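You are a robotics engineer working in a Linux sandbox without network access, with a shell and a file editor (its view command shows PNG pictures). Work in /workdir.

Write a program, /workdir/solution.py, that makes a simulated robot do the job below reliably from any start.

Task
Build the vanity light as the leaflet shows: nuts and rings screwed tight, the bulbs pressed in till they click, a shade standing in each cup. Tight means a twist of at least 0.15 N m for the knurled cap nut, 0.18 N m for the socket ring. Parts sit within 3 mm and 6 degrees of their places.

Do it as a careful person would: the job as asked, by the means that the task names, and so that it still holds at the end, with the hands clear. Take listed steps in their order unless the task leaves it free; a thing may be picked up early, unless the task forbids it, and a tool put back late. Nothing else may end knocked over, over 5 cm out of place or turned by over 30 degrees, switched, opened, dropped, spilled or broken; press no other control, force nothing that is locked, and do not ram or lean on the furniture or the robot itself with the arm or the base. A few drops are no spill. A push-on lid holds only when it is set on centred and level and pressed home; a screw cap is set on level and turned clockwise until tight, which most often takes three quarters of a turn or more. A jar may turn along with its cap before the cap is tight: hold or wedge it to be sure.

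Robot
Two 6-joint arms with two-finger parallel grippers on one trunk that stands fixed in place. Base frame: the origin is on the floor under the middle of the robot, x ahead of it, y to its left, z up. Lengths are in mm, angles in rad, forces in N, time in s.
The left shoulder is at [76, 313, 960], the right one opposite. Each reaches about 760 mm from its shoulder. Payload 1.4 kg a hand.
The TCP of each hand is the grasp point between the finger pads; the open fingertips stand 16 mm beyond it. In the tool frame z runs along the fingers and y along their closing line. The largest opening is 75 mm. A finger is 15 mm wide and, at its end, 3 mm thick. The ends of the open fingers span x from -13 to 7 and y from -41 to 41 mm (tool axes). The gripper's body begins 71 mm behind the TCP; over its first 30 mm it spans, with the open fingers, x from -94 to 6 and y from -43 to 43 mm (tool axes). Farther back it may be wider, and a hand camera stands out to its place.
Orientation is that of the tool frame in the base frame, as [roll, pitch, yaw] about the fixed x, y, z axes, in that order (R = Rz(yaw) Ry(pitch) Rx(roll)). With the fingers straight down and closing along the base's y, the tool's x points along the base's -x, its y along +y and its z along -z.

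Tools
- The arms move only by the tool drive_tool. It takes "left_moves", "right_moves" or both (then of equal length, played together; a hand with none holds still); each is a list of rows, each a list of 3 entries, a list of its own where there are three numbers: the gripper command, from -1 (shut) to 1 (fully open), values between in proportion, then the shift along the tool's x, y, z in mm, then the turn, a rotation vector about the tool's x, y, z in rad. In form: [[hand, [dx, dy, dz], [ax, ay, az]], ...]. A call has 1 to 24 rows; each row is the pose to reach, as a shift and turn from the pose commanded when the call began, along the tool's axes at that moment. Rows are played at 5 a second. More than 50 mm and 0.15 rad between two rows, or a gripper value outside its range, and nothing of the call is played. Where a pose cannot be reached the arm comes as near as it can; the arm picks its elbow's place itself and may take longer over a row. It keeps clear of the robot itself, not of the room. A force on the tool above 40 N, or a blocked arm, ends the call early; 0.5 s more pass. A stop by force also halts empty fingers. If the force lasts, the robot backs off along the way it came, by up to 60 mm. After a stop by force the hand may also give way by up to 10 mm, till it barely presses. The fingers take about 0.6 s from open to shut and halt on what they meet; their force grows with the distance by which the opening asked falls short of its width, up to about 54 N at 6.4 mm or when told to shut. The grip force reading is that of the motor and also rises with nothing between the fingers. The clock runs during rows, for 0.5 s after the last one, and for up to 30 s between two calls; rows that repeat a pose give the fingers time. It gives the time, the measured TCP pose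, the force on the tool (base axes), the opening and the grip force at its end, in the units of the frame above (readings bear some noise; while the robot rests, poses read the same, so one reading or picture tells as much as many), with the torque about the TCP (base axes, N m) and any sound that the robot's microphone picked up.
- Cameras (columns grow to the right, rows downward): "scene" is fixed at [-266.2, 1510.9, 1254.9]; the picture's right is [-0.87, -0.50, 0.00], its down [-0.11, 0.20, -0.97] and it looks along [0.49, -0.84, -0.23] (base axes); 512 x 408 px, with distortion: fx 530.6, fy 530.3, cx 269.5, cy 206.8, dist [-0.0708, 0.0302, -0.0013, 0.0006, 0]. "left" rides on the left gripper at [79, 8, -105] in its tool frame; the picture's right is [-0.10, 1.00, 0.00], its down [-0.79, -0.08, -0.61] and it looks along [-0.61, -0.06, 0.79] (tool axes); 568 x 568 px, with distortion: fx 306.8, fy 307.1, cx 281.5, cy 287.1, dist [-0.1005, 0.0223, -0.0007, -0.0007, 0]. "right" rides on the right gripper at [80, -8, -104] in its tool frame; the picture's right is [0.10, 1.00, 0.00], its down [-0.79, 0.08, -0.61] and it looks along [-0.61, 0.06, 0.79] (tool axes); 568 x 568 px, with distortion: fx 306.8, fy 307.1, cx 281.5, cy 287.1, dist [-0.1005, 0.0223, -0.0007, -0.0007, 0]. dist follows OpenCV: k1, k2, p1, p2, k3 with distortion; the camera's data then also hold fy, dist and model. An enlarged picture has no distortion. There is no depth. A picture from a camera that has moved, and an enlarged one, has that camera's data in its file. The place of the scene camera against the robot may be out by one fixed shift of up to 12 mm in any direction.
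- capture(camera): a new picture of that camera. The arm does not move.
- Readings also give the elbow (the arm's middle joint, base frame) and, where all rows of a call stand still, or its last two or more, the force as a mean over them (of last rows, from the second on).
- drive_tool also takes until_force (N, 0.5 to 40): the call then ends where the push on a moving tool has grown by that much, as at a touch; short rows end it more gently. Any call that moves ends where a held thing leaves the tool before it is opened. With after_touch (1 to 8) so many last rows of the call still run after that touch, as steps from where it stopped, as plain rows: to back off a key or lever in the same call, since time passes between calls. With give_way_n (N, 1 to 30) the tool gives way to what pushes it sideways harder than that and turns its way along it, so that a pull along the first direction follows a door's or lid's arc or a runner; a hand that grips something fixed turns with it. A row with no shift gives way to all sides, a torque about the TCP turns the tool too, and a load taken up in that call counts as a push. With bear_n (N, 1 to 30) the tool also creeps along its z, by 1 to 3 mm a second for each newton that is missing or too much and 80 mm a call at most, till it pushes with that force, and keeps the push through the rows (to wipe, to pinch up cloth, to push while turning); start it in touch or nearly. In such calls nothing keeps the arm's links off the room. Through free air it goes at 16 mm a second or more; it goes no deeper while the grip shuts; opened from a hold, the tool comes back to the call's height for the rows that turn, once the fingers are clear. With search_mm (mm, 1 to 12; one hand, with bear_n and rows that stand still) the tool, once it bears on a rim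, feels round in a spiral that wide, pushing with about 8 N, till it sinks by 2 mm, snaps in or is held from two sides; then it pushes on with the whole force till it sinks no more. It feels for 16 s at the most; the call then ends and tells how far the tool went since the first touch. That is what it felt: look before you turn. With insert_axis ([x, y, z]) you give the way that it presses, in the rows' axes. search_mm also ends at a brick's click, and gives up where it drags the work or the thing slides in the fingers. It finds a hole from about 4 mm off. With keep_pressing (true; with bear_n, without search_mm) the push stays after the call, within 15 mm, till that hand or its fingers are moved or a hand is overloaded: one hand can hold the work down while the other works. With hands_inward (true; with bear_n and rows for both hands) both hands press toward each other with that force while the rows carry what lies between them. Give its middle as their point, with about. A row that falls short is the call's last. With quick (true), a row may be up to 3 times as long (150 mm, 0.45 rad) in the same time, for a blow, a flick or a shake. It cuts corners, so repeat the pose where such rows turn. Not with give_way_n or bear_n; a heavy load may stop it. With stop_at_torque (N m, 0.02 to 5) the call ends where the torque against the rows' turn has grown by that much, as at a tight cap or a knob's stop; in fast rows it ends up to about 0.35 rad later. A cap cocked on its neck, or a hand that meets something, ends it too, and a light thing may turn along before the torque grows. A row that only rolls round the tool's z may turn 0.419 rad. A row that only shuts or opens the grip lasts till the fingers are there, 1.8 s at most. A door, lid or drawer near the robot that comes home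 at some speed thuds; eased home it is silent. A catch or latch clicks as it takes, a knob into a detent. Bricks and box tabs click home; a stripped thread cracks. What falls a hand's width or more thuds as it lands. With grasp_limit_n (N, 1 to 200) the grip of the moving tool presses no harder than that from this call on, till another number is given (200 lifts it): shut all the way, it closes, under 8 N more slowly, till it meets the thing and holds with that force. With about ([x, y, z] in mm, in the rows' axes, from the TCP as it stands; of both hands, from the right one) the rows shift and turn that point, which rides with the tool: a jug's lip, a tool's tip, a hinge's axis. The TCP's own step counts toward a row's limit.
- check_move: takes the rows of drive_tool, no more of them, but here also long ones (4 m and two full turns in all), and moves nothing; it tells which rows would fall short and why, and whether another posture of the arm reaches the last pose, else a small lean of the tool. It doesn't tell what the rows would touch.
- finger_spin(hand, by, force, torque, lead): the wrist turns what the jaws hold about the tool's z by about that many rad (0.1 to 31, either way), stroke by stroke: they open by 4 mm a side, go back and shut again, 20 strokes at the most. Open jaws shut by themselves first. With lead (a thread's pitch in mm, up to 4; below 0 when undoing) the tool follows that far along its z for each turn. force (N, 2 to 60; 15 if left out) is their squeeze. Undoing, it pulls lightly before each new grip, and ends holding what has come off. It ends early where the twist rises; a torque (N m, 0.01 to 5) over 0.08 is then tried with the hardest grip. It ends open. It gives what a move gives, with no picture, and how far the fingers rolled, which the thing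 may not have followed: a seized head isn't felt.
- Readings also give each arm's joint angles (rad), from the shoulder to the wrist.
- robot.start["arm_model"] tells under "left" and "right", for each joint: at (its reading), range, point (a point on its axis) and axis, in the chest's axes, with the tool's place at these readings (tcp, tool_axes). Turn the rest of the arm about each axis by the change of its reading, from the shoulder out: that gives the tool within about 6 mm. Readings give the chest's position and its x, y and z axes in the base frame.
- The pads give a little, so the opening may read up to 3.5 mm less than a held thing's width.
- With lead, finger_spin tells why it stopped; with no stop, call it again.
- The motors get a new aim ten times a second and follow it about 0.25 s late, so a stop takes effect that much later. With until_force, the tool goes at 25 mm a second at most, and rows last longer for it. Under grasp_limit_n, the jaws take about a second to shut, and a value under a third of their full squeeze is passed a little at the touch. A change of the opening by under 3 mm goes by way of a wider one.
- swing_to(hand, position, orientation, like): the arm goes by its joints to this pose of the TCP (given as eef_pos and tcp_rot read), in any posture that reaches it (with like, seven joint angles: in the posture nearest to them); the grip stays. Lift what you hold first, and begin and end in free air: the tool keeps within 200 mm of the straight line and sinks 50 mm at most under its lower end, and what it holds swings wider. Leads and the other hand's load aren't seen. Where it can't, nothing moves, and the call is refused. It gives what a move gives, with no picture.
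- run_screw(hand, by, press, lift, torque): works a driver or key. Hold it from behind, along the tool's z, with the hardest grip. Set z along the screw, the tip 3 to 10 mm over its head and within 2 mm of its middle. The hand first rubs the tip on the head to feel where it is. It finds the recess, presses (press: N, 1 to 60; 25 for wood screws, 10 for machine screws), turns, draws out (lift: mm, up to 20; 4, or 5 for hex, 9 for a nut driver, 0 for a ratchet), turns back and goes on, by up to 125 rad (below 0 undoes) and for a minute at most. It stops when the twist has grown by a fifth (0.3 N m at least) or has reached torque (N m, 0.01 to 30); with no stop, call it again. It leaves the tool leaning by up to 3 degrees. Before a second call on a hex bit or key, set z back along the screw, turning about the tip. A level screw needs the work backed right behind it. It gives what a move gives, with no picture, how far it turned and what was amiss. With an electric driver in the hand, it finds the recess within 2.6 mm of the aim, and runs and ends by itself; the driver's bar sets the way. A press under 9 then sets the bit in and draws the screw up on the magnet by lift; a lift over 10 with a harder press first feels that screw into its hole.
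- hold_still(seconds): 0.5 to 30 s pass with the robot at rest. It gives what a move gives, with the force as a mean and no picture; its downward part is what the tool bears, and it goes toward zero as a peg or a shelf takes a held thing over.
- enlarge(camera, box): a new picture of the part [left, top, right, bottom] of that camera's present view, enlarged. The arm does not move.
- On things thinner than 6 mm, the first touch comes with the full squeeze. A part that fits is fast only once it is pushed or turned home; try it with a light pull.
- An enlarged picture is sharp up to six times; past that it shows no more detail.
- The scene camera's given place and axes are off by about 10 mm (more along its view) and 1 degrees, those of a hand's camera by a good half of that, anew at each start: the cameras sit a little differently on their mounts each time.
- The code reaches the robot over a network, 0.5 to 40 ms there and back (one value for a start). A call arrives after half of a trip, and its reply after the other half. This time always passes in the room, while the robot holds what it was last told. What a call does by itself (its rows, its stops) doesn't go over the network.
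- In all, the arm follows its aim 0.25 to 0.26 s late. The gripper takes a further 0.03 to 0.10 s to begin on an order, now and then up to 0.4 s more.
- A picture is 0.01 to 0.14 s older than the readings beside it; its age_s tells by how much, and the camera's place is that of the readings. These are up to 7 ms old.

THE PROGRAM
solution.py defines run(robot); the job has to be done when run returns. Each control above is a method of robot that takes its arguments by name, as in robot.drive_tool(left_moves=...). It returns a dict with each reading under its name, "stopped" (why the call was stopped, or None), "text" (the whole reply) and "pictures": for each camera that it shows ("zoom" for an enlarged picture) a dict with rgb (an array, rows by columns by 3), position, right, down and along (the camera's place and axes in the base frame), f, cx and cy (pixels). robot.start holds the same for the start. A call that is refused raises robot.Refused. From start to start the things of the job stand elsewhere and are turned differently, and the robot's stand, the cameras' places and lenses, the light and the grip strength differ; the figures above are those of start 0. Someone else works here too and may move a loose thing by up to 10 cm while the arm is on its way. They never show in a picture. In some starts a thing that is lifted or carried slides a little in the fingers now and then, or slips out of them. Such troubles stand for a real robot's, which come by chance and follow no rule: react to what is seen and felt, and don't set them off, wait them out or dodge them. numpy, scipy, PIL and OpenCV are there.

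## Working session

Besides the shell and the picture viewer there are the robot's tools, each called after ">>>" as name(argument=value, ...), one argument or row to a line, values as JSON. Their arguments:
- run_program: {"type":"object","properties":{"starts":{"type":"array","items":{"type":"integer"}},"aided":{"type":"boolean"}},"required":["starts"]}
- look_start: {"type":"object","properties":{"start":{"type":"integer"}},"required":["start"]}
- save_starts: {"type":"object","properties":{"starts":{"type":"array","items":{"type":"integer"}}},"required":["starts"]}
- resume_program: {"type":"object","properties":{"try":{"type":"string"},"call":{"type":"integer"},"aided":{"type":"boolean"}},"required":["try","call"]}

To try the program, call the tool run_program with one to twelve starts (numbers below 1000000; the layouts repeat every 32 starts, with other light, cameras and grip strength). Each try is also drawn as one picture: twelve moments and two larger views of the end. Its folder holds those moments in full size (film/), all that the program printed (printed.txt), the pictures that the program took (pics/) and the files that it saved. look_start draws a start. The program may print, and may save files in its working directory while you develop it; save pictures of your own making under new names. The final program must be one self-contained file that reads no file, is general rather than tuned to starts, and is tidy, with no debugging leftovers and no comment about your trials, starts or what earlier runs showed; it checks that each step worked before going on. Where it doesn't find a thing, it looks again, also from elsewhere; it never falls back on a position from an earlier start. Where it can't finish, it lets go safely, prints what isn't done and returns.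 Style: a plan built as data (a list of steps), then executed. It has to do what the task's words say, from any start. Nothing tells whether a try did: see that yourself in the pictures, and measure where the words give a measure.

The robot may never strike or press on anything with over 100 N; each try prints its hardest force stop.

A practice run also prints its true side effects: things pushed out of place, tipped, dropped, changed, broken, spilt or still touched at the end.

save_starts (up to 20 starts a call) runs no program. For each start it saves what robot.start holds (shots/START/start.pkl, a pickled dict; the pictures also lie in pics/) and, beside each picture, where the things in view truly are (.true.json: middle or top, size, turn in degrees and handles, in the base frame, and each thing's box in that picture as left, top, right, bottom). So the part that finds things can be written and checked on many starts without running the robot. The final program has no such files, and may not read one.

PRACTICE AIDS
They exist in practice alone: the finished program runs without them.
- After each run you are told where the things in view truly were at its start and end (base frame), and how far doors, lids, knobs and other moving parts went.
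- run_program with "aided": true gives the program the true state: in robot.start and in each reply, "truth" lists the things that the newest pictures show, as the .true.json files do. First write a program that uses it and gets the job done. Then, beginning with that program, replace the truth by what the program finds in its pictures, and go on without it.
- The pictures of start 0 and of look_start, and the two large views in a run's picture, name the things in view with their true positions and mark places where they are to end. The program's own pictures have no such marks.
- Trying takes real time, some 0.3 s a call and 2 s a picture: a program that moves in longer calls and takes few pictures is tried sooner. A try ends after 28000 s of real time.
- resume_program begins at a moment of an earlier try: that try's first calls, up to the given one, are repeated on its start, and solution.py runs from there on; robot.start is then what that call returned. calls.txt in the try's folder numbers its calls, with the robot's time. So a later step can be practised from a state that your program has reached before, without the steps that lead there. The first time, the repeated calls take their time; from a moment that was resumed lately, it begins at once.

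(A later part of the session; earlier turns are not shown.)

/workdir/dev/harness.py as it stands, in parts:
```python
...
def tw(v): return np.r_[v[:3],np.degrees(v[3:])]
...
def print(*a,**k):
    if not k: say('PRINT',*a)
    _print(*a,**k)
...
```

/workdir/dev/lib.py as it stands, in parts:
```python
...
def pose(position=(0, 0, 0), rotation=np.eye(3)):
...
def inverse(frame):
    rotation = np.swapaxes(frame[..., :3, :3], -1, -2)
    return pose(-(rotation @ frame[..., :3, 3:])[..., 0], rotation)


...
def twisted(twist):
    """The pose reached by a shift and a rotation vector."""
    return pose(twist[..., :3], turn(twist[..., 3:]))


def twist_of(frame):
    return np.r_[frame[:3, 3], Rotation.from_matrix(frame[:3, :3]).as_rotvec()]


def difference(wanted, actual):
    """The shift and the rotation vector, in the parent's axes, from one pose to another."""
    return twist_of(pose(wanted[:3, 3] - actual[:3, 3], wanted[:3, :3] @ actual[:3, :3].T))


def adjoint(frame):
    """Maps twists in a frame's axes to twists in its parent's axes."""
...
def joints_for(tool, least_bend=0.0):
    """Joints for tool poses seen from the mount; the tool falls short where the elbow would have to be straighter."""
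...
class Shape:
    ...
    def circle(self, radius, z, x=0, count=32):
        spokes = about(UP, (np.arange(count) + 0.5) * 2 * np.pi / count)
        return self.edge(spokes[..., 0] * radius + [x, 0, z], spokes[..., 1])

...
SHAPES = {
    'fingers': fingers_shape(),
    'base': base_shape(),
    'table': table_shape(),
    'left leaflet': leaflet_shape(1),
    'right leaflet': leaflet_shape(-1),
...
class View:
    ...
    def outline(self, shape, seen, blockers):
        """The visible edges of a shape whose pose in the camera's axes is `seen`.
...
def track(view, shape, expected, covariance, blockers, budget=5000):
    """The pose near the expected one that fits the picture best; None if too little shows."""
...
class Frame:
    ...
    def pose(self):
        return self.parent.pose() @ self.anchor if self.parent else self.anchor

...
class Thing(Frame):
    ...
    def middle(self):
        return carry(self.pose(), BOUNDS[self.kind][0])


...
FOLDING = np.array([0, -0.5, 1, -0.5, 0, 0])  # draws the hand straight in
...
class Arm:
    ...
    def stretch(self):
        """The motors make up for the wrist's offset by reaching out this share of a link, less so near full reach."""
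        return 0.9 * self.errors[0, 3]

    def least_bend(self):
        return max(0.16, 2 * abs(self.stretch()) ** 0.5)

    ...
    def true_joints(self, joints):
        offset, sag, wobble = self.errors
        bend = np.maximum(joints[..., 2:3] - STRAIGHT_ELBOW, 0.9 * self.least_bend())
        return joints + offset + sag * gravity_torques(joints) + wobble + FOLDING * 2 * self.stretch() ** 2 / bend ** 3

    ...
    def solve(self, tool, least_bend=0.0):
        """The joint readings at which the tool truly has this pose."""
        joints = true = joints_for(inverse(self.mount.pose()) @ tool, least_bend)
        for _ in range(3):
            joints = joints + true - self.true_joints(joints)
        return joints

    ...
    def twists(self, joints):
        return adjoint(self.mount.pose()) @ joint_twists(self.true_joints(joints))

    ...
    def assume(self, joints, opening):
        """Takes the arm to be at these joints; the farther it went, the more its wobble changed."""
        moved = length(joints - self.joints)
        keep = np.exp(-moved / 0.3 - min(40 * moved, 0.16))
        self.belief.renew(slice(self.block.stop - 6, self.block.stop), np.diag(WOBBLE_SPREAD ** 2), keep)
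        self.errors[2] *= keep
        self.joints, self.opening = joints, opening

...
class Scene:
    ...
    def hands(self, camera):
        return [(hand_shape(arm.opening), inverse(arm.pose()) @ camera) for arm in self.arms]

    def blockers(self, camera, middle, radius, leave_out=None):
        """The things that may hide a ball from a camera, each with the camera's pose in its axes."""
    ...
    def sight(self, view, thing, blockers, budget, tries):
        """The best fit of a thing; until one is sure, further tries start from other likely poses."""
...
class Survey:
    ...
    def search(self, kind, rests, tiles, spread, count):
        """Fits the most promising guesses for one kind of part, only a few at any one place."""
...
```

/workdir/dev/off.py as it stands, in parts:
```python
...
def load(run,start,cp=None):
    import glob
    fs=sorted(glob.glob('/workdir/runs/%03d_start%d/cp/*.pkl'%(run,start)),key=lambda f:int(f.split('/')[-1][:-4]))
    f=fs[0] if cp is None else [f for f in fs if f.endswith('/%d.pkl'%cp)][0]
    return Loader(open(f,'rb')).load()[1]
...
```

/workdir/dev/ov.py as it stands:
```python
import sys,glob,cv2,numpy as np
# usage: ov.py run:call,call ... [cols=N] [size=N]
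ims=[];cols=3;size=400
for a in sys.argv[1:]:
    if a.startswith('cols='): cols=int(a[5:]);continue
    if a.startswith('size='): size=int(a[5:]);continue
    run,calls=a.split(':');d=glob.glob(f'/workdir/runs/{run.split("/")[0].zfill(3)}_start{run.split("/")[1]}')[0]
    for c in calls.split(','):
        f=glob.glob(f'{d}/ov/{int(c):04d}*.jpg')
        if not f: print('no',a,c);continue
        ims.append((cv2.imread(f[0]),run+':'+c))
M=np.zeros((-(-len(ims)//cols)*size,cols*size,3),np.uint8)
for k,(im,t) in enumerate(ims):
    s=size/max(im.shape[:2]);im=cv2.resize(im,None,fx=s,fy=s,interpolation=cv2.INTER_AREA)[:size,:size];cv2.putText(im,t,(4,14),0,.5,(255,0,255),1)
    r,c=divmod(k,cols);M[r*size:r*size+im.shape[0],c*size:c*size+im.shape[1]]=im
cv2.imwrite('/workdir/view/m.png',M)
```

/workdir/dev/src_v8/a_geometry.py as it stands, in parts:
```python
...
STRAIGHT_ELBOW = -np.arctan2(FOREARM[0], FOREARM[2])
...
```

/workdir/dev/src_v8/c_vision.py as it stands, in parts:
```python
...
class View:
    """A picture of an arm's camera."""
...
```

```bash
cd /workdir/dev; W=230 ./tr 37 101 'put on' 36 1;  W=200 ./tr 37 103 'screw' 26 1
```

```text
 88 180.1 mv r 4 at [683 -315 798] asked [3 94 184 -277 1 4] err [-2 2 -1 0 2 5] [-0.1 -1.3 -0.7] lag [7 19 14 -15 9 6] F [1.9 -0.7 2.3] w 39.10
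 89 180.1 see r zoom nut0.43
 90 182.1 mv r 5 at [687 -310 769] asked [9 65 13 -91 -1 -8] err [-1 -6 0 -3 -1 -9] [1.5 -0.4 4 ] lag [5 27 13 -12 -10 -2] F [0.0 -0.8 1.0] w 39.10
 91 182.1 see r zoom nut0.37
 92 183.4 mv r 3 at [685 -311 763] asked [0 17 0 0 0 0] err [-1 -8 0 -0 -0 0] [1.4 -0.9 4.6] lag [1 29 -3 0 0 -0] F [-3.6 1.0 1.9] w 39.10
 94 185.3 >> grasp [0.28 0.45 2.26 -0.36 -0.25 0.39] 
 95 186.6 grip r (0 35) 22.00 30.00
 96 188.3 mv r 4 at [682 -310 791] asked [-0 -77 -12 89 0 0] err [0 10 -5 7 0 -1] [-1.6 0.3 -4.9] lag [-0 -39 -15 6 1 1] F [0.6 0.0 -3.0] w 22.00
 97 188.3 see r zoom nut0.27
 97 188.3 see r zoom nut0.51
 98 193.5 mv r 19 at [511 19 816] asked [771 -467 923 -802 -702 -672] err [7 7 12 3 -5 -3] [-6.3 -0.5 -8.6] lag [-3 13 0 -22 -6 -8] F [0.5 0.2 1.2] w 22.00
 99 193.5 see r wide bas0.54
 100 193.5 see r zoom bas0.34 nut0.45
 100 193.5 enter right 
 101 196.7 mv r 10 at [511 15 807] asked [-4 72 145 -435 -3 4] err [1 -3 11 7 -3 5] [-3 -2.9 -3.7] lag [-5 22 1 -26 -8 6] F [0.9 0.8 1.4] w 22.00
 102 196.7 see r zoom bas0.68 nut0.37
 104 205.6 >> dragged 1 [-3.14 3 -3.64 7.25 -10.88 1.07] [-10.7 -6.7 29.8] 
 105 208.5 >> righted [7.93 10.09 0.1 2.16 -2.74 -0.02] 
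 106 208.5 see r zoom bas0.62 nut0.38
 106 208.5 >> entered [9.59 8.34 0.59 2.08 -2.88 -0.31] [0.82 0.54 0.17] TRUE [1 60] foot 49 tilt 10 yaw -34 BEL [8.8 63 ] 50.1
 107 210.1 mv r 3 at [525 26 808] asked [-0 -25 -0 25 0 0] err [-1 13 -1 3 -0 0] [-1 -1.7 -6.9] lag [1 -41 -3 8 0 -0] F [1.6 1.0 -4.6] w 22.00
 108 212.6 mv r 8 at [511 15 806] asked [-0 -0 176 -323 -0 8] err [-1 2 2 15 -2 5] [-1.5 -2.8 -5 ] lag [1 17 11 -35 2 6] F [1.1 0.8 1.5] w 22.00
 109 212.6 see r zoom bas0.64 nut0.40
 111 221.7 >> dragged 1.30 [-6.94 0.16 -9.07 6.22 -9.51 0.87] [-10.2 -7.9 31.0] 
 112 224.6 >> righted [-4.58 3.95 -12.47 0.77 -0.59 0.62] 
 113 224.6 see r zoom bas0.67 nut0.22
 113 224.6 see r zoom nut0.42
 113 224.6 >> entered [-0.97 5.42 -10.02 1.61 -1.1 0.4 ] [0.82 0.56 0.13] TRUE [-14 54] foot 39 tilt 1 yaw -40 BEL [-1.5 60.1] 39.5
 113 224.6 lower right 
 113 224.6 >> lowered 0 [-1.85 5.18 -5.52] TRUE [-14 54] foot 39 tilt 1 yaw -40 BEL [-1.5 60.1] 39.5
 113 224.6 let_go right 16.5
 115 227.5 mv r 3 at [515 23 814] asked [-1 -47 -0 47 1 1] err [-2 -3 -0 -7 2 1] [1.6 0.3 2.7] lag [-2 -24 -3 22 9 10] F [1.5 1.0 -3.0] w 38.30
 115 227.5 check_seat right nut(533,27,785) -55.0 45.0 45.0
 116 227.5 see r wide bas0.51
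 117 227.5 see r zoom bas0.37 nut0.06
 117 227.5 see r zoom nut0.17
 117 227.5 PRINT put on the nut at -55 mm: the nut is not where it should be
 256 589.0 mv r 12 at [569 -135 825] asked [514 421 -802 254 -437 -548] err [8 4 0 16 -5 -1] [-4.8 2.2 -4.1] lag [-4 16 12 -34 -6 -10] F [0.9 0.3 2.1] w 21.70
 257 589.0 see r wide bas0.55
 258 589.0 see r zoom bas0.49 nut0.59
 258 589.0 enter right 
 259 592.5 mv r 12 at [565 -141 808] asked [-20 -36 305 -517 22 -10] err [3 13 -5 19 0 -1] [-3.6 0.7 -7.6] lag [-8 7 17 -38 11 -10] F [0.8 0.9 0.6] w 21.70
 260 592.5 see r zoom bas0.43 nut0.54
 262 601.5 >> dragged 1 [2.1 4.37 -6.66 4.91 -10.82 0.64] [-3.7 -2.6 6.8] 
 263 604.4 >> righted [-0.21 2.62 -7.08 0.32 0.79 -0.03] 
 264 604.4 see r zoom bas0.26 nut0.53
 264 604.4 >> entered [-0.14 2.64 -6.94 0.17 1.02 -0.02] [0.91 0.39 -0.15] TRUE [0 -55] foot 45 tilt 0 yaw -122 BEL [-0.1 -52.4] 42.6
 264 604.4 lower right 
 264 604.4 >> lowered 0 [-0.6 2.57 -2.44] TRUE [0 -55] foot 45 tilt 0 yaw -122 BEL [-0.1 -52.4] 42.6
 264 604.4 let_go right 16.5
 266 607.1 mv r 3 at [575 -137 822] asked [-0 -36 -15 51 0 0] err [-1 3 -5 -1 -0 0] [1.5 0.1 0.3] lag [1 -30 -14 16 0 -0] F [-0.2 0.3 -3.2] w 38.50
 266 607.1 check_seat right nut(580,-135,785) 55.0 45.0 45.0
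 267 607.1 see r wide bas0.52
 268 607.1 see r zoom bas0.65 nut0.61
 268 607.1 >> seat [-0.27 -0.32 0.6 ] TRUE [0 -55] foot 45 tilt 0 yaw -122 BEL [-0.4 -54.7] 45.6
 268 607.1 STEP 5 screw tight the nut at +55 mm
 268 607.1 CHECKPOINT step 5 cpu 45
 269 611.0 mv r 13 at [582 -136 845] asked [-16 379 -948 1055 187 616] err [1 -1 -11 -5 -5 -16] [3.1 1.4 3.6] lag [3 22 -8 20 -6 5] F [-10.4 -3.8 -1.5] w 32.60
 269 611.0 check_seat right nut(580,-135,785) 55.0 38.7 46.5
 270 611.0 see r wide bas0.04
 270 611.0 see r wide bas0.10
 271 611.0 see r zoom bas0.20 nut0.09
 271 611.0 see r zoom nut0.29
 271 611.0 PRINT screw tight the nut at +55 mm: the nut is not where it should be
```

```bash
cd /workdir/dev; cat > st1.py <<'E'
import re,glob,numpy as np,collections
rows=[]
for f in sorted(glob.glob('/workdir/runs/03[2-9]_start*/log.txt')+glob.glob('/workdir/runs/029_start*/log.txt')+glob.glob('/workdir/runs/04*_start*/log.txt')):
    kind=None;cur=None
    for l in open(f,errors='ignore'):
        if m:=re.search(r' fetch (\w+)',l): kind=m[1]
        if ' enter ' in l: cur=dict(f=f.split('/')[3],n=l.split()[0],kind=kind,drags=0,cam=None,err=0,F=0);rows.append(cur)
        if '>> dragged' in l: cur['drags']+=1;cur['F']=max(cur['F'],float(re.findall(r'-?[\d.]+',l)[-1]))
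        if '>> entered' in l:
            g=[np.array(x.split(),float) for x in re.findall(r'\[([^\]]*)\]',l)]
            if len(g)>1 and len(g[1])==3: cur['cam']=g[1][2]
            if len(g)>3: cur['err']=max(cur['err'],np.linalg.norm(g[2]-g[3]))
rows=[r for r in rows if r['cam'] is not None]
for kind in ('bar','nut','sleeve','cup','ring','bulb','shade'):
    for lo,hi in ((-1,-0.8),(-0.8,-0.6),(-0.6,-0.4),(-0.4,-0.25),(-0.25,-0.1),(-0.1,1)):
        s=[r for r in rows if r['kind']==kind and lo<=r['cam']<hi]
        if s: print('%-6s cam %.2f..%.2f n=%3d multi-drag %3d  err med %.1f max %.1f  >4mm %d  F>15: %d'%(kind,lo,hi,len(s),sum(r['drags']>1 for r in s),np.median([r['err'] for r in s]),max(r['err'] for r in s),sum(r['err']>4 for r in s),sum(r['F']>15 for r in s)))
E
python3 st1.py; W=200 ./lg 37 103 272 312 "TEXT| mv " | head -40; python3 ov.py 37/99:42,44,51 37/101:99,102,113 37/103:257,267,270 size=400 cols=3
```

```text
bar    cam -0.80..-0.60 n=  3 multi-drag   0  err med 0.2 max 0.4  >4mm 0  F>15: 0
bar    cam -0.60..-0.40 n=  9 multi-drag   0  err med 0.6 max 1.0  >4mm 0  F>15: 0
bar    cam -0.40..-0.25 n= 26 multi-drag   0  err med 0.4 max 15.4  >4mm 3  F>15: 0
bar    cam -0.25..-0.10 n=  1 multi-drag   0  err med 0.4 max 0.4  >4mm 0  F>15: 0
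nut    cam -0.60..-0.40 n= 12 multi-drag   0  err med 1.5 max 1.8  >4mm 0  F>15: 0
nut    cam -0.40..-0.25 n= 18 multi-drag   3  err med 1.5 max 2.8  >4mm 0  F>15: 0
nut    cam -0.25..-0.10 n= 17 multi-drag   2  err med 1.7 max 3.8  >4mm 0  F>15: 0
nut    cam -0.10..1.00 n=  6 multi-drag   2  err med 2.6 max 13.9  >4mm 3  F>15: 2
sleeve cam -0.80..-0.60 n=  2 multi-drag   0  err med 1.7 max 1.9  >4mm 0  F>15: 0
sleeve cam -0.60..-0.40 n= 14 multi-drag   0  err med 2.4 max 3.3  >4mm 0  F>15: 0
sleeve cam -0.40..-0.25 n= 18 multi-drag   0  err med 1.8 max 3.4  >4mm 0  F>15: 0
sleeve cam -0.25..-0.10 n= 23 multi-drag   0  err med 1.6 max 2.4  >4mm 0  F>15: 0
sleeve cam -0.10..1.00 n= 10 multi-drag   0  err med 1.6 max 2.4  >4mm 0  F>15: 0
cup    cam -0.60..-0.40 n= 10 multi-drag   0  err med 0.6 max 1.0  >4mm 0  F>15: 0
cup    cam -0.40..-0.25 n= 19 multi-drag   0  err med 1.4 max 5.4  >4mm 5  F>15: 0
cup    cam -0.25..-0.10 n= 21 multi-drag   0  err med 4.2 max 5.2  >4mm 12  F>15: 0
cup    cam -0.10..1.00 n= 10 multi-drag   0  err med 1.2 max 4.9  >4mm 1  F>15: 0
ring   cam -0.60..-0.40 n= 10 multi-drag   0  err med 1.5 max 109.9  >4mm 1  F>15: 0
ring   cam -0.40..-0.25 n= 14 multi-drag   0  err med 56.4 max 326.4  >4mm 7  F>15: 0
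ring   cam -0.25..-0.10 n= 15 multi-drag   0  err med 1.1 max 110.4  >4mm 2  F>15: 0
ring   cam -0.10..1.00 n= 12 multi-drag   1  err med 56.5 max 179.9  >4mm 6  F>15: 0
bulb   cam -0.60..-0.40 n=  6 multi-drag   0  err med 0.6 max 109.5  >4mm 2  F>15: 0
bulb   cam -0.40..-0.25 n= 12 multi-drag   0  err med 109.5 max 156.2  >4mm 7  F>15: 0
bulb   cam -0.25..-0.10 n= 15 multi-drag   1  err med 1.2 max 110.8  >4mm 4  F>15: 0
bulb   cam -0.10..1.00 n= 12 multi-drag   1  err med 1.6 max 163.5  >4mm 2  F>15: 0
shade  cam -0.60..-0.40 n=  1 multi-drag   0  err med 0.1 max 0.1  >4mm 0  F>15: 0
shade  cam -0.40..-0.25 n= 11 multi-drag   1  err med 1.3 max 2.5  >4mm 0  F>15: 0
shade  cam -0.25..-0.10 n= 15 multi-drag   0  err med 1.2 max 2.3  >4mm 0  F>15: 0
shade  cam -0.10..1.00 n= 16 multi-drag   1  err med 1.1 max 2.1  >4mm 0  F>15: 0
 273 617.4 withdraw left
 273 617.4 take_stock nut
 275 621.7 see l wide bas0.60
 277 624.5 see l wide bas0.65
 279 628.1 see l wide bas0.67
 281 630.8 see l wide bas0.68
 283 634.0 see l wide bas0.62
 285 636.4 see l wide bas0.60
 287 638.4 see l wide bas0.70
 289 641.8 see l wide bas0.52
 291 644.1 see l wide bas0.69
 294 650.5 see r wide bas0.59
 296 653.1 see r wide bas0.71
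 298 656.8 see r wide bas0.72
 300 659.9 see r wide bas0.67
 302 663.7 see r wide bas0.61
 304 666.1 see r wide bas0.68
 306 668.2 see r wide bas0.75
 308 671.6 see r wide bas0.54
 310 673.8 see r wide bas0.70
 310 673.8 >> missing [] 
 310 673.8 Traceback (most recent call last):
TypeError: <lambda>() takes 3 positional arguments but 4 were given
```

View /workdir/view/m.png

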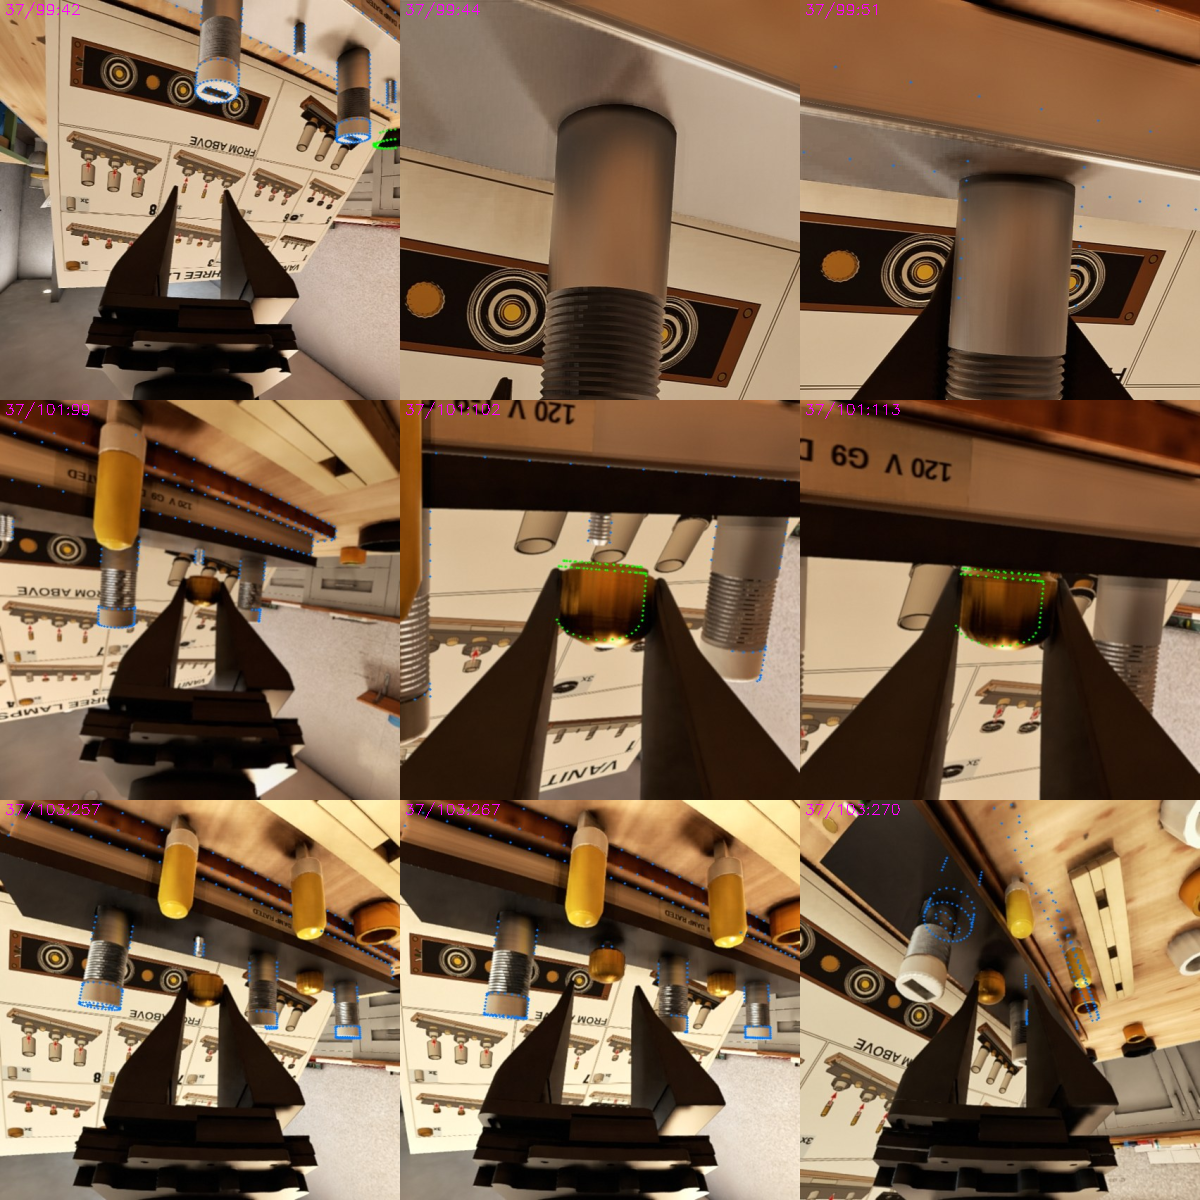

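```bash
cd /workdir/dev; sed -n '/^def chain/,$p' src/a_geometry.py; grep -n "JOINT_LOW\|STRAIGHT" src/a_geometry.py; cat src/d_belief.py | sed -n 1,100p; grep -a "CHECKPOINT" ../runs/037_start103/log.txt; ls ../runs/037_start103/pics | tail -50 | head -12; sed -n 268,272p ../runs/037_start103/calls.txt | cut -c1-300
```

```text
def chain(joints):
    """Tool pose and each joint's point and axis, seen from the arm's mount."""
    q = np.moveaxis(np.asarray(joints), -1, 0)
    plane = about(UP, q[0])
    upper, fore, wrist = plane @ about(LEFT, np.cumsum(q[1:4], 0))
    swung = wrist @ about(AHEAD, q[4])
    axes = swung @ about(UP, q[5]) @ DOWNWARD
    shoulder = plane[..., 0] * SHOULDER_OUT
    elbow = shoulder + upper[..., 2] * UPPER_ARM
    knuckle = elbow + fore @ FOREARM
    centre = knuckle - wrist[..., 2] * WRIST_DROP
    points = np.stack([0 * shoulder, shoulder, elbow, knuckle, centre, centre], -2)
    hinges = np.stack([plane[..., 2]] + [plane[..., 1]] * 3 + [wrist[..., 0], swung[..., 2]], -2)
    return pose(centre + axes @ WRIST_TO_TCP, axes), points, hinges


def joint_twists(joints):
    """The tool's twist for a unit turn of each joint, seen from the mount."""
    _, points, hinges = chain(joints)
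    return np.vstack([np.cross(points, hinges).T, hinges.T])


def joints_for(tool, least_bend=0.0):
    """Joints for tool poses seen from the mount; the tool falls short where the elbow would have to be straighter."""
    axes = tool[..., :3, :3]
    centre = tool[..., :3, 3] - axes @ WRIST_TO_TCP
    yaw = np.arctan2(centre[..., 1], centre[..., 0])
    wrist = about(UP, -yaw) @ axes @ DOWNWARD
    pitch = np.arctan2(wrist[..., 0, 2], wrist[..., 2, 2])
    swing = -np.arcsin(np.clip(wrist[..., 1, 2], -1, 1))
    roll = np.arctan2(wrist[..., 1, 0], wrist[..., 1, 1])
    out = length(centre[..., :2]) - SHOULDER_OUT + WRIST_DROP * np.sin(pitch)
    up = centre[..., 2] + WRIST_DROP * np.cos(pitch)
    fore = length(FOREARM)
    bend = np.arccos(np.clip((out ** 2 + up ** 2 - UPPER_ARM ** 2 - fore ** 2) / (2 * UPPER_ARM * fore), -1, np.cos(least_bend)))
    shoulder = np.arctan2(out, up) - np.arctan2(fore * np.sin(bend), UPPER_ARM + fore * np.cos(bend))
    elbow = bend + STRAIGHT_ELBOW
    return np.stack([yaw, shoulder, elbow, pitch - shoulder - elbow, swing, roll], -1)


def gravity_torques(joints):
    """The torques (N m) that the arm's own weight puts on its joints."""
    tool, points, hinges = chain(joints)
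    hand = tool[..., :3, 3] + tool[..., :3, :3] @ [-35.0, 0.0, -110.0]
    links = [(1, 1.2, points[..., 1:3, :].mean(-2)), (2, 1.0, points[..., 2:4, :].mean(-2)),
             (3, 0.4, points[..., 3:5, :].mean(-2)), (5, 1.0, hand)]
    torques = 0
    for last_joint, mass, centre in links:
        moments = np.cross(centre[..., None, :] - points, -0.00981 * mass * UP)
        torques = torques + (moments * hinges).sum(-1) * (np.arange(6) <= last_joint)
    return torques
113:STRAIGHT_ELBOW = -np.arctan2(FOREARM[0], FOREARM[2])
114:JOINT_LOW = np.array([-1.9, -1.45, STRAIGHT_ELBOW, -3.04, -1.47, -2.0])
155:    elbow = bend + STRAIGHT_ELBOW


# --------------------------------------------------------------------------
# What is believed: a Kalman filter over the poses of things and the arms' errors
# --------------------------------------------------------------------------

class Belief:
    def __init__(self):
        self.covariance = np.zeros((0, 0))
        self.members = []

    def enrol(self, member, size):
        """Adds unknowns that belong to a member and returns their place."""
        known = len(self.covariance)
        self.covariance = np.pad(self.covariance, (0, size))
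        self.members.append(member)
        return slice(known, known + size)

    def renew(self, block, covariance, keep=0.0):
        """Forgets what was known about a block, but for the part to keep."""
        self.covariance[block] *= keep
        self.covariance[:, block] *= keep
        self.covariance[block, block] += (1 - keep ** 2) * covariance

    def relation(self, camera, thing):
        """A thing's pose in a camera's axes, and how its twist depends on the unknowns."""
        sensitivity = adjoint(inverse(thing.pose())) @ (thing.sensitivity() - camera.sensitivity())
        return inverse(camera.pose()) @ thing.pose(), sensitivity

    def learn(self, camera, thing, sighting):
        taken = np.zeros(len(self.covariance))
        for _ in range(3):
            expected, sensitivity = self.relation(camera, thing)
            shared = self.covariance @ sensitivity.T
            gain = shared @ np.linalg.inv(np.eye(6) + sighting.information @ sensitivity @ shared)
            surprise = twist_of(inverse(expected) @ sighting.pose) + sensitivity @ taken
            step = gain @ (sighting.information @ surprise + sighting.gradient) - taken
            for member in self.members:
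                member.absorb(step[member.block])
            taken += step
        self.covariance -= gain @ sighting.information @ shared.T
        self.covariance = (self.covariance + self.covariance.T) / 2


class Frame:
    """An uncertain pose that stands in the room or rides on a parent."""

    def __init__(self, belief, where, spread, parent=None, axes=None):
        self.belief = belief
        self.block = belief.enrol(self, 6)
        self.put(where, spread, parent, axes)

    def put(self, where, spread, parent=None, axes=None):
        """Sets the pose anew; the spread is that of a twist in `axes`, upright ones by default."""
        self.parent = parent
        self.anchor = inverse(parent.pose()) @ where if parent else where
        self.belief.renew(self.block, np.zeros((6, 6)))
        self.loosen(spread, axes)

    def loosen(self, spread, axes=None):
        where = self.pose()
        root = adjoint(inverse(where) @ (pose(where[:3, 3]) if axes is None else axes)) * spread
        self.belief.covariance[self.block, self.block] += root @ root.T

    def spin(self, angle):
        """Turns the frame about its own z."""
        spin = pose(rotation=about(UP, angle))
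        self.anchor, change, covariance = self.anchor @ spin, adjoint(inverse(spin)), self.belief.covariance
        covariance[self.block] = change @ covariance[self.block]
        covariance[:, self.block] = covariance[:, self.block] @ change.T

    def pose(self):
        return self.parent.pose() @ self.anchor if self.parent else self.anchor

    def sensitivity(self):
        """The twist in the room for a unit change of each unknown."""
        result = self.parent.sensitivity() if self.parent else np.zeros((6, len(self.belief.covariance)))
        result[:, self.block] += adjoint(self.pose())
        return result

    def absorb(self, step):
        self.anchor = self.anchor @ twisted(step)


def on_table(shift, yaw=0.002):
    """The spread of a thing that rests on a level surface."""
    return np.array([shift, shift, 0.1, 0.002, 0.002, yaw])


class Thing(Frame):
    def __init__(self, belief, kind, where, spread, parent=None):
        super().__init__(belief, where, spread, parent)
        self.kind, self.shape = kind, SHAPES[kind]
        self.radius = BOUNDS[kind][1]
        self.fitted, self.examined, self.clicked, self.came_from = False, False, False, None

    def middle(self):
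        return carry(self.pose(), BOUNDS[self.kind][0])
  40   60.3 CHECKPOINT step 0 cpu 32
  40   60.3 CHECKPOINT step 1 cpu 35
  85  151.9 CHECKPOINT step 2 cpu 40
 108  184.4 CHECKPOINT step 3 cpu 42
 244  570.1 CHECKPOINT step 4 cpu 43
 268  607.1 CHECKPOINT step 5 cpu 45
300_zoom.json
300_zoom.png
302_zoom.json
302_zoom.png
306_zoom.json
306_zoom.png
309_right.json
309_right.png
310_zoom.json
310_zoom.png
312_right.json
312_right.png
268 607.3 s enlarge
269 611.0 s drive_tool
270 611.0 s capture
271 611.6 s enlarge
272 613.6 s drive_tool
```

```bash
cd /workdir/dev; sed -n 106,118p src/a_geometry.py; ls ../runs/037_start103/pics | grep -E "^2[67].*png" | tr '\n' ' '; cat > p16.py <<'E'
import sys;sys.path.insert(0,'/workdir/dev')
from off import *
for cp in (85,108,244,268):
    w=load(37,103,cp);arm=w.scene.arms[1]
    sd=np.sqrt(np.diag(w.scene.belief.covariance))[arm.block].reshape(3,6)
    print(cp,'off',(arm.errors[0]*1e3).round(0),'sd',(sd[0]*1e3).round(0),'sag',(arm.errors[1]*1e3).round(1),'least',arm.least_bend(),'bend',arm.joints[2]-STRAIGHT_ELBOW,arm.joints)
q=arm.joints+np.array([-16+1,379-1,-948-11,1055-5,187-5,616-16])/1e3
print(q,'bend',q[2]-STRAIGHT_ELBOW, 'stretch',arm.stretch(), 'fold',2*arm.stretch()**2/(q[2]-STRAIGHT_ELBOW)**3)
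E
cd tmp; python3 ../p16.py; grep -a ">> stroke" ../../runs/037_start103/log.txt
```

```text
# --------------------------------------------------------------------------
# Arm geometry. Joints: base yaw, shoulder, elbow, wrist pitch, swing, roll.
# --------------------------------------------------------------------------

SHOULDER_OUT, UPPER_ARM, FOREARM, WRIST_DROP = 20.0, 264.0, np.array([245.0, 0.0, 60.0]), 74.0
WRIST_TO_TCP = np.array([44.0, 0.0, 166.3])
STRAIGHT_ELBOW = -np.arctan2(FOREARM[0], FOREARM[2])
JOINT_LOW = np.array([-1.9, -1.45, STRAIGHT_ELBOW, -3.04, -1.47, -2.0])
JOINT_HIGH = np.array([1.9, 1.95, 1.35, -0.1, 1.47, 2.0])
DOWNWARD = np.diag([-1.0, 1.0, -1.0])


274_right.png 276_right.png 278_right.png 85 off [-11.  -6.  20.  75.   9.  60.] sd [ 10.   5.   5.   4.   2.   4.] sag [  1.    1.    0.9  10.2  13.    3.3] least 0.5212138338109362 bend 0.9695121637631358 [ 0.42  0.78 -0.36 -0.93  0.25  1.1 ]
108 off [-11.  -9.  19.  74.  10.  59.] sd [ 10.   5.   5.   3.   2.   3.] sag [  1.    1.2   1.2  10.2  12.7   3.7] least 0.5174592196130355 bend 1.1416984134844712 [ 0.53  0.84 -0.19 -1.45 -0.13 -0.2 ]
244 off [-10.  -8.  17.  76.   9.  58.] sd [ 10.   5.   4.   2.   2.   3.] sag [  1.    1.2   1.2  10.6  12.5   3.6] least 0.523637819974757 bend 1.4420292564196127 [ 0.5   0.72  0.11 -1.89 -0.01 -0.07]
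268 off [-9. -6. 15. 77.  9. 58.] sd [ 10.   4.   3.   2.   1.   3.] sag [  1.    1.1   1.3  10.   13.9   3.8] least 0.5268482934073568 bend 1.4804552640395299 [ 0.31  0.67  0.15 -1.68  0.02 -0.03]
[ 0.3   1.05 -0.81 -0.63  0.21  0.57] bend 0.5214552640395299 stretch 0.0693922810665611 fold 0.06792054397117686
 113  190.8   >> stroke right 0.96 0.07 [-0.81  0.01 -0.58] 
```

```bash
cd /workdir/dev; sed -n 1,60p src/c_vision.py; cat > p16.py <<'E'
import sys;sys.path.insert(0,'/workdir/dev')
from off import *
import copy
w=load(37,103,268);arm=w.scene.arms[1]
q=arm.joints+np.array([-16+1,379-1,-948-11,1055-5,187-5,616-16])/1e3
arm.assume(q,32.6)
view=copy.copy(arm.wide);view.rgb=cv2.imread('/workdir/runs/037_start103/ov/0270.jpg')[...,::-1].copy()
pic=dict(rgb=view.rgb,f=view.focal[0],fy=view.focal[1],cx=view.centre[0],cy=view.centre[1],dist=view.distortion)
view=View(pic,arm)
e0=arm.errors.copy()
for f in np.arange(-0.14,0.2,0.02):
    arm.errors[:]=e0;arm.errors[2]+=FOLDING*f
    cam=arm.camera.pose();bl=w.scene.hands(cam)+w.scene.blockers(cam,w.scene.base.middle(),190,w.scene.base)
    s=w.scene.sight(view,w.scene.base,bl,5000,1)
    print('%.2f'%f,'%.2f'%s.quality,tw(twist_of(inverse(inverse(cam)@w.scene.base.pose())@s.pose)),arm.pose()[:3,3])
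E
cd tmp; python3 ../p16.py
```

```text
# --------------------------------------------------------------------------
# Pictures: fitting a known shape to the edges in one view
# --------------------------------------------------------------------------

Outline = namedtuple('Outline', 'points pixels normals motion')
Sighting = namedtuple('Sighting', 'pose information gradient quality count')


class View:
    """A picture of an arm's camera."""

    def __init__(self, picture, arm):
        self.arm = arm
        self.rgb = np.asarray(picture['rgb'], np.uint8)
        self.size = np.array(self.rgb.shape[1::-1])
        self.focal = np.array([picture['f'], picture.get('fy', picture['f'])])
        self.centre = np.array([picture['cx'], picture['cy']])
        self.distortion = np.array(picture.get('dist', np.zeros(5)), float)
        self.fields = {}

    def project(self, points):
        """Pixels of points given in the camera's axes."""
        depth = np.maximum(points[..., 2], 1)
        x, y = points[..., 0] / depth, points[..., 1] / depth
        k1, k2, p1, p2, _ = self.distortion
        square = np.minimum(x * x + y * y, 3)
        gain = 1 + square * (k1 + k2 * square)
        bent = [x * gain + 2 * p1 * x * y + p2 * (square + 2 * x * x),
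                y * gain + 2 * p2 * x * y + p1 * (square + 2 * y * y)]
        return np.stack(bent, -1) * self.focal + self.centre

    def contains(self, points, margin=5):
        pixels = self.project(points)
        return (points[..., 2] > 25) & ((pixels > margin) & (pixels < self.size - 1 - margin)).all(-1)

    def indices(self, pixels):
        column, row = np.moveaxis(np.clip(pixels + 0.5, 0, self.size - 1).astype(int), -1, 0)
        return row, column

    def colours(self, points):
        return self.rgb[self.indices(self.project(points))]

    def yellow(self, points):
        """How much more green than blue the picture has at these points."""
        colours = np.log(self.colours(points) + 10.0)
        return colours[..., 1] - colours[..., 2]

    def field(self, blur):
        """Edge direction at each pixel as a double angle; clear edges have length 127."""
        level = max(0, round(2 * np.log2(blur)))
        if level not in self.fields:
            blur = 2 ** (level / 2)
            image = cv2.GaussianBlur(self.rgb.astype(np.float32), (0, 0), blur) * np.float32(blur / 8)
            across, down = cv2.Sobel(image, -1, 1, 0), cv2.Sobel(image, -1, 0, 1)
            xx, xy, yy = (np.einsum('ijk,ijk->ij', a, b) for a, b in ((across, across), (across, down), (down, down)))
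            self.fields[level] = (np.dstack([xx - yy, 2 * xy]) * (127 / (xx + yy + 50))[..., None]).astype(np.int8)
        return self.fields[level]

-0.14 0.19 [ 0.72  0.72  0.06  0.08 -0.03 -0.11] [ 591.14 -133.96  846.71]
-0.12 0.17 [-0.34 -0.33 -0.13 -0.06  0.03 -0.04] [ 589.97 -134.3   846.51]
-0.10 0.18 [-0.09 -1.33 -0.81 -0.22 -0.02 -0.01] [ 588.75 -134.66  846.3 ]
-0.08 0.35 [-0.61  4.06  2.78  0.69  0.13  0.01] [ 587.49 -135.04  846.07]
-0.06 0.39 [-0.64  3.12  2.41  0.55  0.1   0.11] [ 586.19 -135.42  845.83]
-0.04 0.47 [-0.41  1.84  1.48  0.33  0.06  0.12] [ 584.83 -135.82  845.58]
-0.02 0.53 [-0.16  0.46  0.53  0.11  0.    0.13] [ 583.43 -136.23  845.32]
0.00 0.57 [ 0.12 -0.95 -0.43 -0.12 -0.05  0.13] [ 581.99 -136.66  845.04]
0.02 0.52 [ 0.87 -0.34 -0.88 -0.12 -0.06 -0.2 ] [ 580.5  -137.1   844.75]
0.04 0.46 [ 1.13 -1.86 -1.84 -0.36 -0.11 -0.19] [ 578.96 -137.55  844.45]
0.06 0.35 [ 0.55 -3.37 -2.71 -0.6  -0.08 -0.15] [ 577.38 -138.02  844.13]
0.08 0.19 [-0.33 -3.61 -1.91 -0.53 -0.06  0.16] [ 575.75 -138.5   843.8 ]
0.10 0.09 [ 0.55 -0.2  -0.75 -0.08 -0.03 -0.11] [ 574.08 -138.99  843.46]
0.12 0.08 [-0.22 -1.79 -1.56 -0.31 -0.   -0.05] [ 572.36 -139.5   843.11]
0.14 0.13 [-0.65  0.88  0.79  0.15  0.08 -0.02] [ 570.6  -140.02  842.74]
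0.16 0.11 [-0.81 -0.29  0.34 -0.    0.05  0.08] [ 568.8  -140.55  842.36]
0.18 0.08 [-0.53 -1.7  -1.1  -0.25 -0.01  0.08] [ 566.95 -141.1   841.97]
```

```bash
cd /workdir/dev; python3 - <<'E'
s=open('p16.py').read()
s=s.replace("pic=dict(","m=((view.rgb[...,2].astype(int)-view.rgb[...,0])>25).astype(np.uint8);view.rgb=cv2.inpaint(view.rgb,cv2.dilate(m,np.ones((5,5),np.uint8)),3,cv2.INPAINT_TELEA)\npic=dict(")
s=s[:s.index('for f in')]+'''
cam=arm.camera.pose();exp=inverse(cam)@w.scene.base.pose();bl=w.scene.hands(cam)+w.scene.blockers(cam,w.scene.base.middle(),190,w.scene.base)
rng=np.random.default_rng(0);res=[]
root=adjoint(inverse(w.scene.base.pose())@pose(arm.pose()[:3,3]))*[15,15,15,.04,.04,.04]
for i in range(60):
    s=track(view,SHAPES['base'],exp@twisted(root@rng.normal(size=6)),root@root.T/8,bl,5000)
    if s: res.append(s)
res.sort(key=lambda s:-s.quality)
for s in res[:4]:
    truecam=w.scene.base.pose()@inverse(s.pose);tool=truecam@inverse(arm.camera.anchor)
    d=difference(tool,arm.pose());J=adjoint(pose(-arm.pose()[:3,3]))@arm.twists(arm.joints)
    print('%.2f'%s.quality,tw(d),'joints',np.linalg.solve(J,d)*1e3)
o=view.outline(SHAPES['base'],res[0].pose,bl);im=view.rgb.copy()
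for p in o.pixels: cv2.circle(im,tuple(np.int32(p*16)),16,(0,255,0),-1,cv2.LINE_AA,4)
cv2.imwrite('/workdir/view/m.png',im[...,::-1])
'''
open('p16.py','w').write(s)
E
cd tmp; python3 ../p16.py; grep -a "^ 269" -A3 ../../runs/037_start103/log.txt | cut -c1-260
```

```text
0.23 [16.87  0.56  3.05 -0.94 -0.24 -0.36] joints [  -2.4   107.31 -215.37  108.91  -17.39    1.2 ]
0.22 [-18.98  -7.08 -18.2    5.76   0.23  -1.02] joints [ -34.41 -168.11  397.26 -256.38   97.85  -12.77]
0.22 [-16.12  -6.2  -15.25   1.48  -0.49   0.78] joints [ -10.35 -130.39  309.48 -191.03   28.17   16.76]
0.21 [21.16  6.06 -3.14 -1.69  2.19 -0.26] joints [   5.59  216.7  -403.66  231.05  -19.53   -4.53]
 269  611.0   mv r 13 at [ 582. -136.  845.] asked [ -16.  379. -948. 1055.  187.  616.] err [  1.  -1. -11.  -5.  -5. -16.] [ 3.1  1.4  3.6] lag [ 3. 22. -8. 20. -6.  5.] F [-10.4, -3.8, -1.5] w 32.60
 269  611.0 check_seat right nut(580,-135,785) 55.0 38.7 46.5
 270  611.0   see r wide bas0.04
 270  611.0   see r wide bas0.10
 271  611.0   see r zoom bas0.20 nut0.09
```

View /workdir/view/m.png

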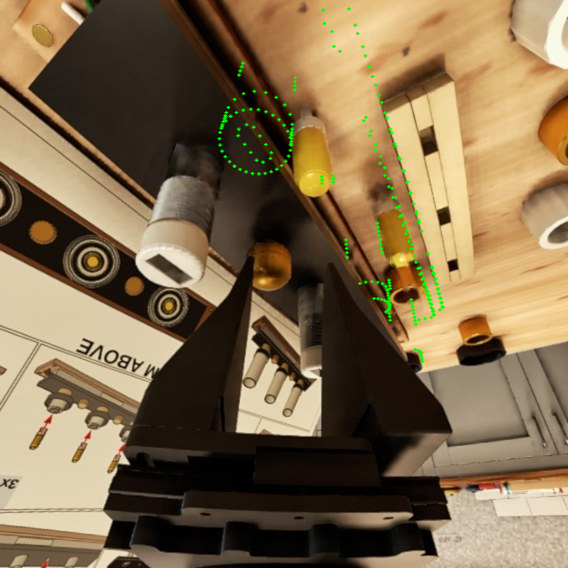

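```bash
cd /workdir/dev; python3 - <<'E'
s=open('p16.py').read()
s=s[:s.index('cam=arm.camera.pose();exp')]+'''
res=[]
for f in np.arange(0,0.7,0.03):
    arm.errors[:]=e0;arm.errors[2]+=FOLDING*f
    cam=arm.camera.pose();bl=w.scene.hands(cam)+w.scene.blockers(cam,w.scene.base.middle(),190,w.scene.base);exp=inverse(cam)@w.scene.base.pose()
    root=adjoint(inverse(w.scene.base.pose())@pose(arm.pose()[:3,3]))*[4,4,4,.015,.015,.015]
    s=track(view,SHAPES['base'],exp,root@root.T,bl,20000);res.append(s)
res.sort(key=lambda s:-s.quality)
arm.errors[:]=e0
for s in res[:4]:
    truecam=w.scene.base.pose()@inverse(s.pose);tool=truecam@inverse(arm.camera.anchor)
    d=difference(tool,arm.pose())
    print('%.2f'%s.quality,tw(d),'joints',(joints_for(inverse(arm.mount.pose())@tool)-arm.true_joints(arm.joints))*1e3)
o=view.outline(SHAPES['base'],res[0].pose,bl);im=view.rgb.copy()
for p in o.pixels: cv2.circle(im,tuple(np.int32(p*16)),16,(0,255,0),-1,cv2.LINE_AA,4)
cv2.imwrite('/workdir/view/m.png',im[...,::-1])
'''
open('p16.py','w').write(s)
E
cd tmp; python3 ../p16.py; cd ..; W=230 ./lg 37 103 108 116; ls *.py | tr '\n' ' ' | grep -o "[pq]1[0-9].py"; head -30 p12.py
```

```text
0.32 [-26.1  -11.72 -18.33  -0.2   -0.13   0.08] joints [  -6.47 -138.14  329.75 -190.94   -1.57    8.85]
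0.29 [-26.08 -13.05  -4.65  -0.68   1.49   0.55] joints [  -9.26 -118.98  235.28  -83.75    1.14   19.85]
0.27 [-22.48  -9.84 -20.49   0.08   0.28  -0.22] joints [  -6.95 -111.86  289.99 -173.35    3.38    2.33]
0.26 [-27.25 -12.49 -16.78   0.27  -0.6    0.23] joints [  -9.4  -155.97  357.58 -210.25    5.44   12.65]
 108 184.4 see r zoom bas0.55 nut0.67
 108 184.4 >> seat [-0.23 0.69 0.04] TRUE [0 55] foot 45 tilt 0 yaw -64 BEL [0.8 55.2] 45.0
 108 184.4 STEP 3 screw tight the nut at -55 mm
 108 184.4 CHECKPOINT step 3 cpu 42
 109 186.4 mv r 4 at [573 -29 837] asked [-27 -127 310 -441 115 126] err [0 2 -2 14 3 1] [-2 -0.4 -2.6] lag [-5 -29 15 -29 8 10] F [5.8 3.3 -1.1] w 32.80
 109 186.4 check_seat right nut(581,-25,785) -55.0 38.7 46.5
 110 186.4 see r wide bas0.59
 111 186.4 see r zoom bas0.55 nut0.64
 111 186.4 >> seat [-0.65 0.43 5.6 ] TRUE [0 55] foot 45 tilt 0 yaw -64 BEL [0.6 55.6] 44.3
 112 188.3 mv r 4 at [572 -29 808] asked [-1 68 21 -103 -6 2] err [1 -4 7 2 4 2] [-2.5 -0.1 -1 ] lag [-6 25 6 -17 -15 9] F [-0.7 -0.1 1.7] w 32.80
 113 190.8 mv r 9 at [575 -20 811] asked [184 257 -609 794 -832 -923] err [3 -7 9 -16 6 7] [0.2 3.1 2 ] lag [2 28 -28 31 -17 -18] F [-5.5 -4.9 1.6] w 32.80
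 113 190.8 >> stroke right 0.96 0.07 [-0.81 0.01 -0.58] 
 114 194.3 >> back [-1.35 -1.19 0.3 ] 
 115 197.0 >> turned 0.96 -0.01 22.20 29.30 -0.21 [-2.1 1.3 1.36] 
 116 200.7 >> back [-0.53 0.11 0.31] 
TypeError: <lambda>() takes 3 positional arguments but 4 were given
p10.py
p11.py
p12.py
p13.py
p14.py
p15.py
p16.py
q10.py
exec(open('/workdir/dev/off.py').read())
import glob
for d in sys.argv[1:]:
    fs=sorted(glob.glob('/workdir/runs/'+d+'/cp/*.pkl'),key=lambda f:int(f.split('/')[-1][:-4]))
    for f in fs[1::3]:
        w=Loader(open(f,'rb')).load()[1];s=w.scene;b=s.base.pose()[:3,3];tb=np.array([np.round((b[0]-40)/50)*50+40,np.round((b[1]-20)/50)*50+20,740])
        print(f[-9:],*['| m %s o %s s %s'%((a.mount.pose()[:3,3]-a.given_mount[:3,3]+tb-b).round(0),(a.errors[0]*1e3).round(0),(a.errors[1]*1e3).round(0)) for a in s.arms])
```

```bash
cd /workdir/dev; cat x14.py; cat ../runs/035_start7/log.txt | grep -av "TEXT\| mv \|see " | tail -40 | cut -c1-220; cat p11.py | head -40
```

```text
@guarded
def run(robot):
    w,_=begin(robot,'/workdir/runs/032_start7/cp/40.pkl');s=w.scene;arm=s.arms[1]
    w.travel(arm,np.array([238,850,-576,-738,555,1237])/1e3)
    for k,q in enumerate([[238,850,-576,-738,555,1237],[232,950,-770,-600,560,1239],[232,1050,-957,-475,562,1239],[232,1100,-1060,-380,562,1239],[232,1050,-957,-680,562,1239],[232,1100,-1060,-680,562,1239],[232,850,-576,-475,562,1239],[232,850,-576,-330,562,1239],[232,850,-576,-330,0,1239],[232,850,-576,-330,0,0]]):
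        arm.go([np.array(q)/1e3],20,rest=3)
        v=arm.picture();r=DEV['last'];cam=arm.camera.pose();best=None
        for i in range(14):
            B=shifted(s.base.pose(),s.random.normal(size=3)*[8,3,5]);root=adjoint(inverse(B)@arm.pose())*[3,3,3,.02,.02,.02]
            fit=track(v,SHAPES['base'],inverse(cam)@B,root@root.T,s.hands(cam),3000)
            if fit and (best is None or fit.quality>best.quality): best=fit
        true=s.base.pose()@inverse(best.pose)@inverse(arm.camera.anchor)
        say('Q',(arm.joints*1e3).round(),'lag',((arm.aim-arm.joints)*1e3).round(),'F',arm.reply['right_contact_force'],'fit %.2f'%best.quality,tw(difference(true,arm.pose())).round(1),arm.reply.get('chest position'))
        if k in (0,3): DEV['proxy'].enlarge(camera='scene',box=[170,90,370,290])
  43   66.8 Q [ 236.  846. -578. -733.  553. 1237.] lag [ -2.  25. -17.  10.  13.  11.] F [-9.5, -1.3, -2.2] fit 0.71 [-0.6 -0.8 -0.7 -0.  -0.3  0.2] [0.0, -0.0, 959.9]
  46   68.9 Q [ 234.  944. -765. -602.  553. 1239.] lag [ -7.  27. -24.  17.  18.  11.] F [-8.6, -1.9, -2.0] fit 0.69 [-3.1 -0.4 -1.6  0.1 -0.3  0.2] [0.0, -0.0, 959.9]
  48   70.9 Q [ 234. 1051. -959. -467.  555. 1239.] lag [ -7.  20. -17.   7.  18.   0.] F [-9.2, -2.4, -2.2] fit 0.22 [ 4.9 -3.7  1.3  0.4  0.5  0.2] [0.0, -0.0, 959.9]
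  50   72.9 Q [  234.  1094. -1015.  -381.   560.  1239.] lag [ -6.  27. -64.  16.  13.  -0.] F [-19.5, -2.8, -4.6] fit 0.67 [-15.3  -3.2  -6.3   0.   -0.3   0.3] [0.0, -0.0, 959.9]
  53   75.7 Q [ 233. 1053. -951. -681.  560. 1239.] lag [ -6. -30.   7. -14.  13.   0.] F [9.0, 1.6, 1.0] fit 0.74 [-8.3 -2.1 -5.3 -0.2  0.2  0.3] [0.0, -0.0, 959.9]
  55   78.1 Q [  233.  1128. -1024.  -645.   560.  1239.] lag [ -5.  -7. -55. -20.  13.  -0.] F [-22.8, -4.2, -7.1] fit 0.21 [-8.1  7.3 -4.6 -0.9  3.8 -0. ] [0.0, -0.0, 959.9]
  58   80.6 TROUBLE in follow the right arm was stopped: stopped in row 1 (right hand): the force on the tool passed its limit at 40 N (the readings are from after the stop); the commanded pose is now the measured one
  58   80.6 Traceback (most recent call last):
  File "solution.py", line 2277, in run
    try: f(robot)
         ~^^^^^^^
  File "solution.py", line 2308, in run
    arm.go([np.array(q)/1e3],20,rest=3)
    ~~~~~~^^^^^^^^^^^^^^^^^^^^^^^^^^^^^
  File "solution.py", line 882, in go
    self.follow(spaced([self.joints] + list(waypoints), pace), **options)
    ~~~~~~~~~~~^^^^^^^^^^^^^^^^^^^^^^^^^^^^^^^^^^^^^^^^^^^^^^^^^^^^^^^^^^
  File "solution.py", line 2218, in g
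    try: r=f(*a,**k)
           ~^^^^^^^^
  File "solution.py", line 879, in follow
    self.drive(aims + aims[-1:] * rest)
    ~~~~~~~~~~^^^^^^^^^^^^^^^^^^^^^^^^^
  File "solution.py", line 852, in drive
    raise Trouble(f'the {self.side} arm was stopped: {reply["stopped"] or "out of reach"}')
DEVMAIN.Trouble: the right arm was stopped: stopped in row 1 (right hand): the force on the tool passed its limit at 40 N (the readings are from after the stop); the commanded pose is now the measured one

exec(open('/workdir/dev/off.py').read())
import glob
rows=[]
for d in sorted(glob.glob('/workdir/runs/03[24]_start*')+glob.glob('/workdir/runs/029_start*')):
    fs=sorted(glob.glob(d+'/cp/*.pkl'),key=lambda f:int(f.split('/')[-1][:-4]))
    w=Loader(open(fs[-1],'rb')).load()[1];s=w.scene;b=s.base.pose()[:3,3];tb=np.array([np.round((b[0]-40)/50)*50+40,np.round((b[1]-20)/50)*50+20,740])
    for a in s.arms:
        m=a.mount.pose()[:3,3]-a.given_mount[:3,3]+tb-b
        q=np.array([-0.45*a.sign,0.7,0,-1.3,0,0]);e=(a.pose(q)-a.given_pose(q))[:3,3]+tb-b
        if a.side=='right' or 0: print(d[-11:],a.side[0],'mount',m.round(0),'off',(a.errors[0]*1e3).round(0),'tcp err',e.round(0))
        rows.append(np.r_[m,a.errors[0]*1e3,a.sign])
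R=np.array(rows);print(np.corrcoef(R[:,:9].T).round(1)[:3])
```

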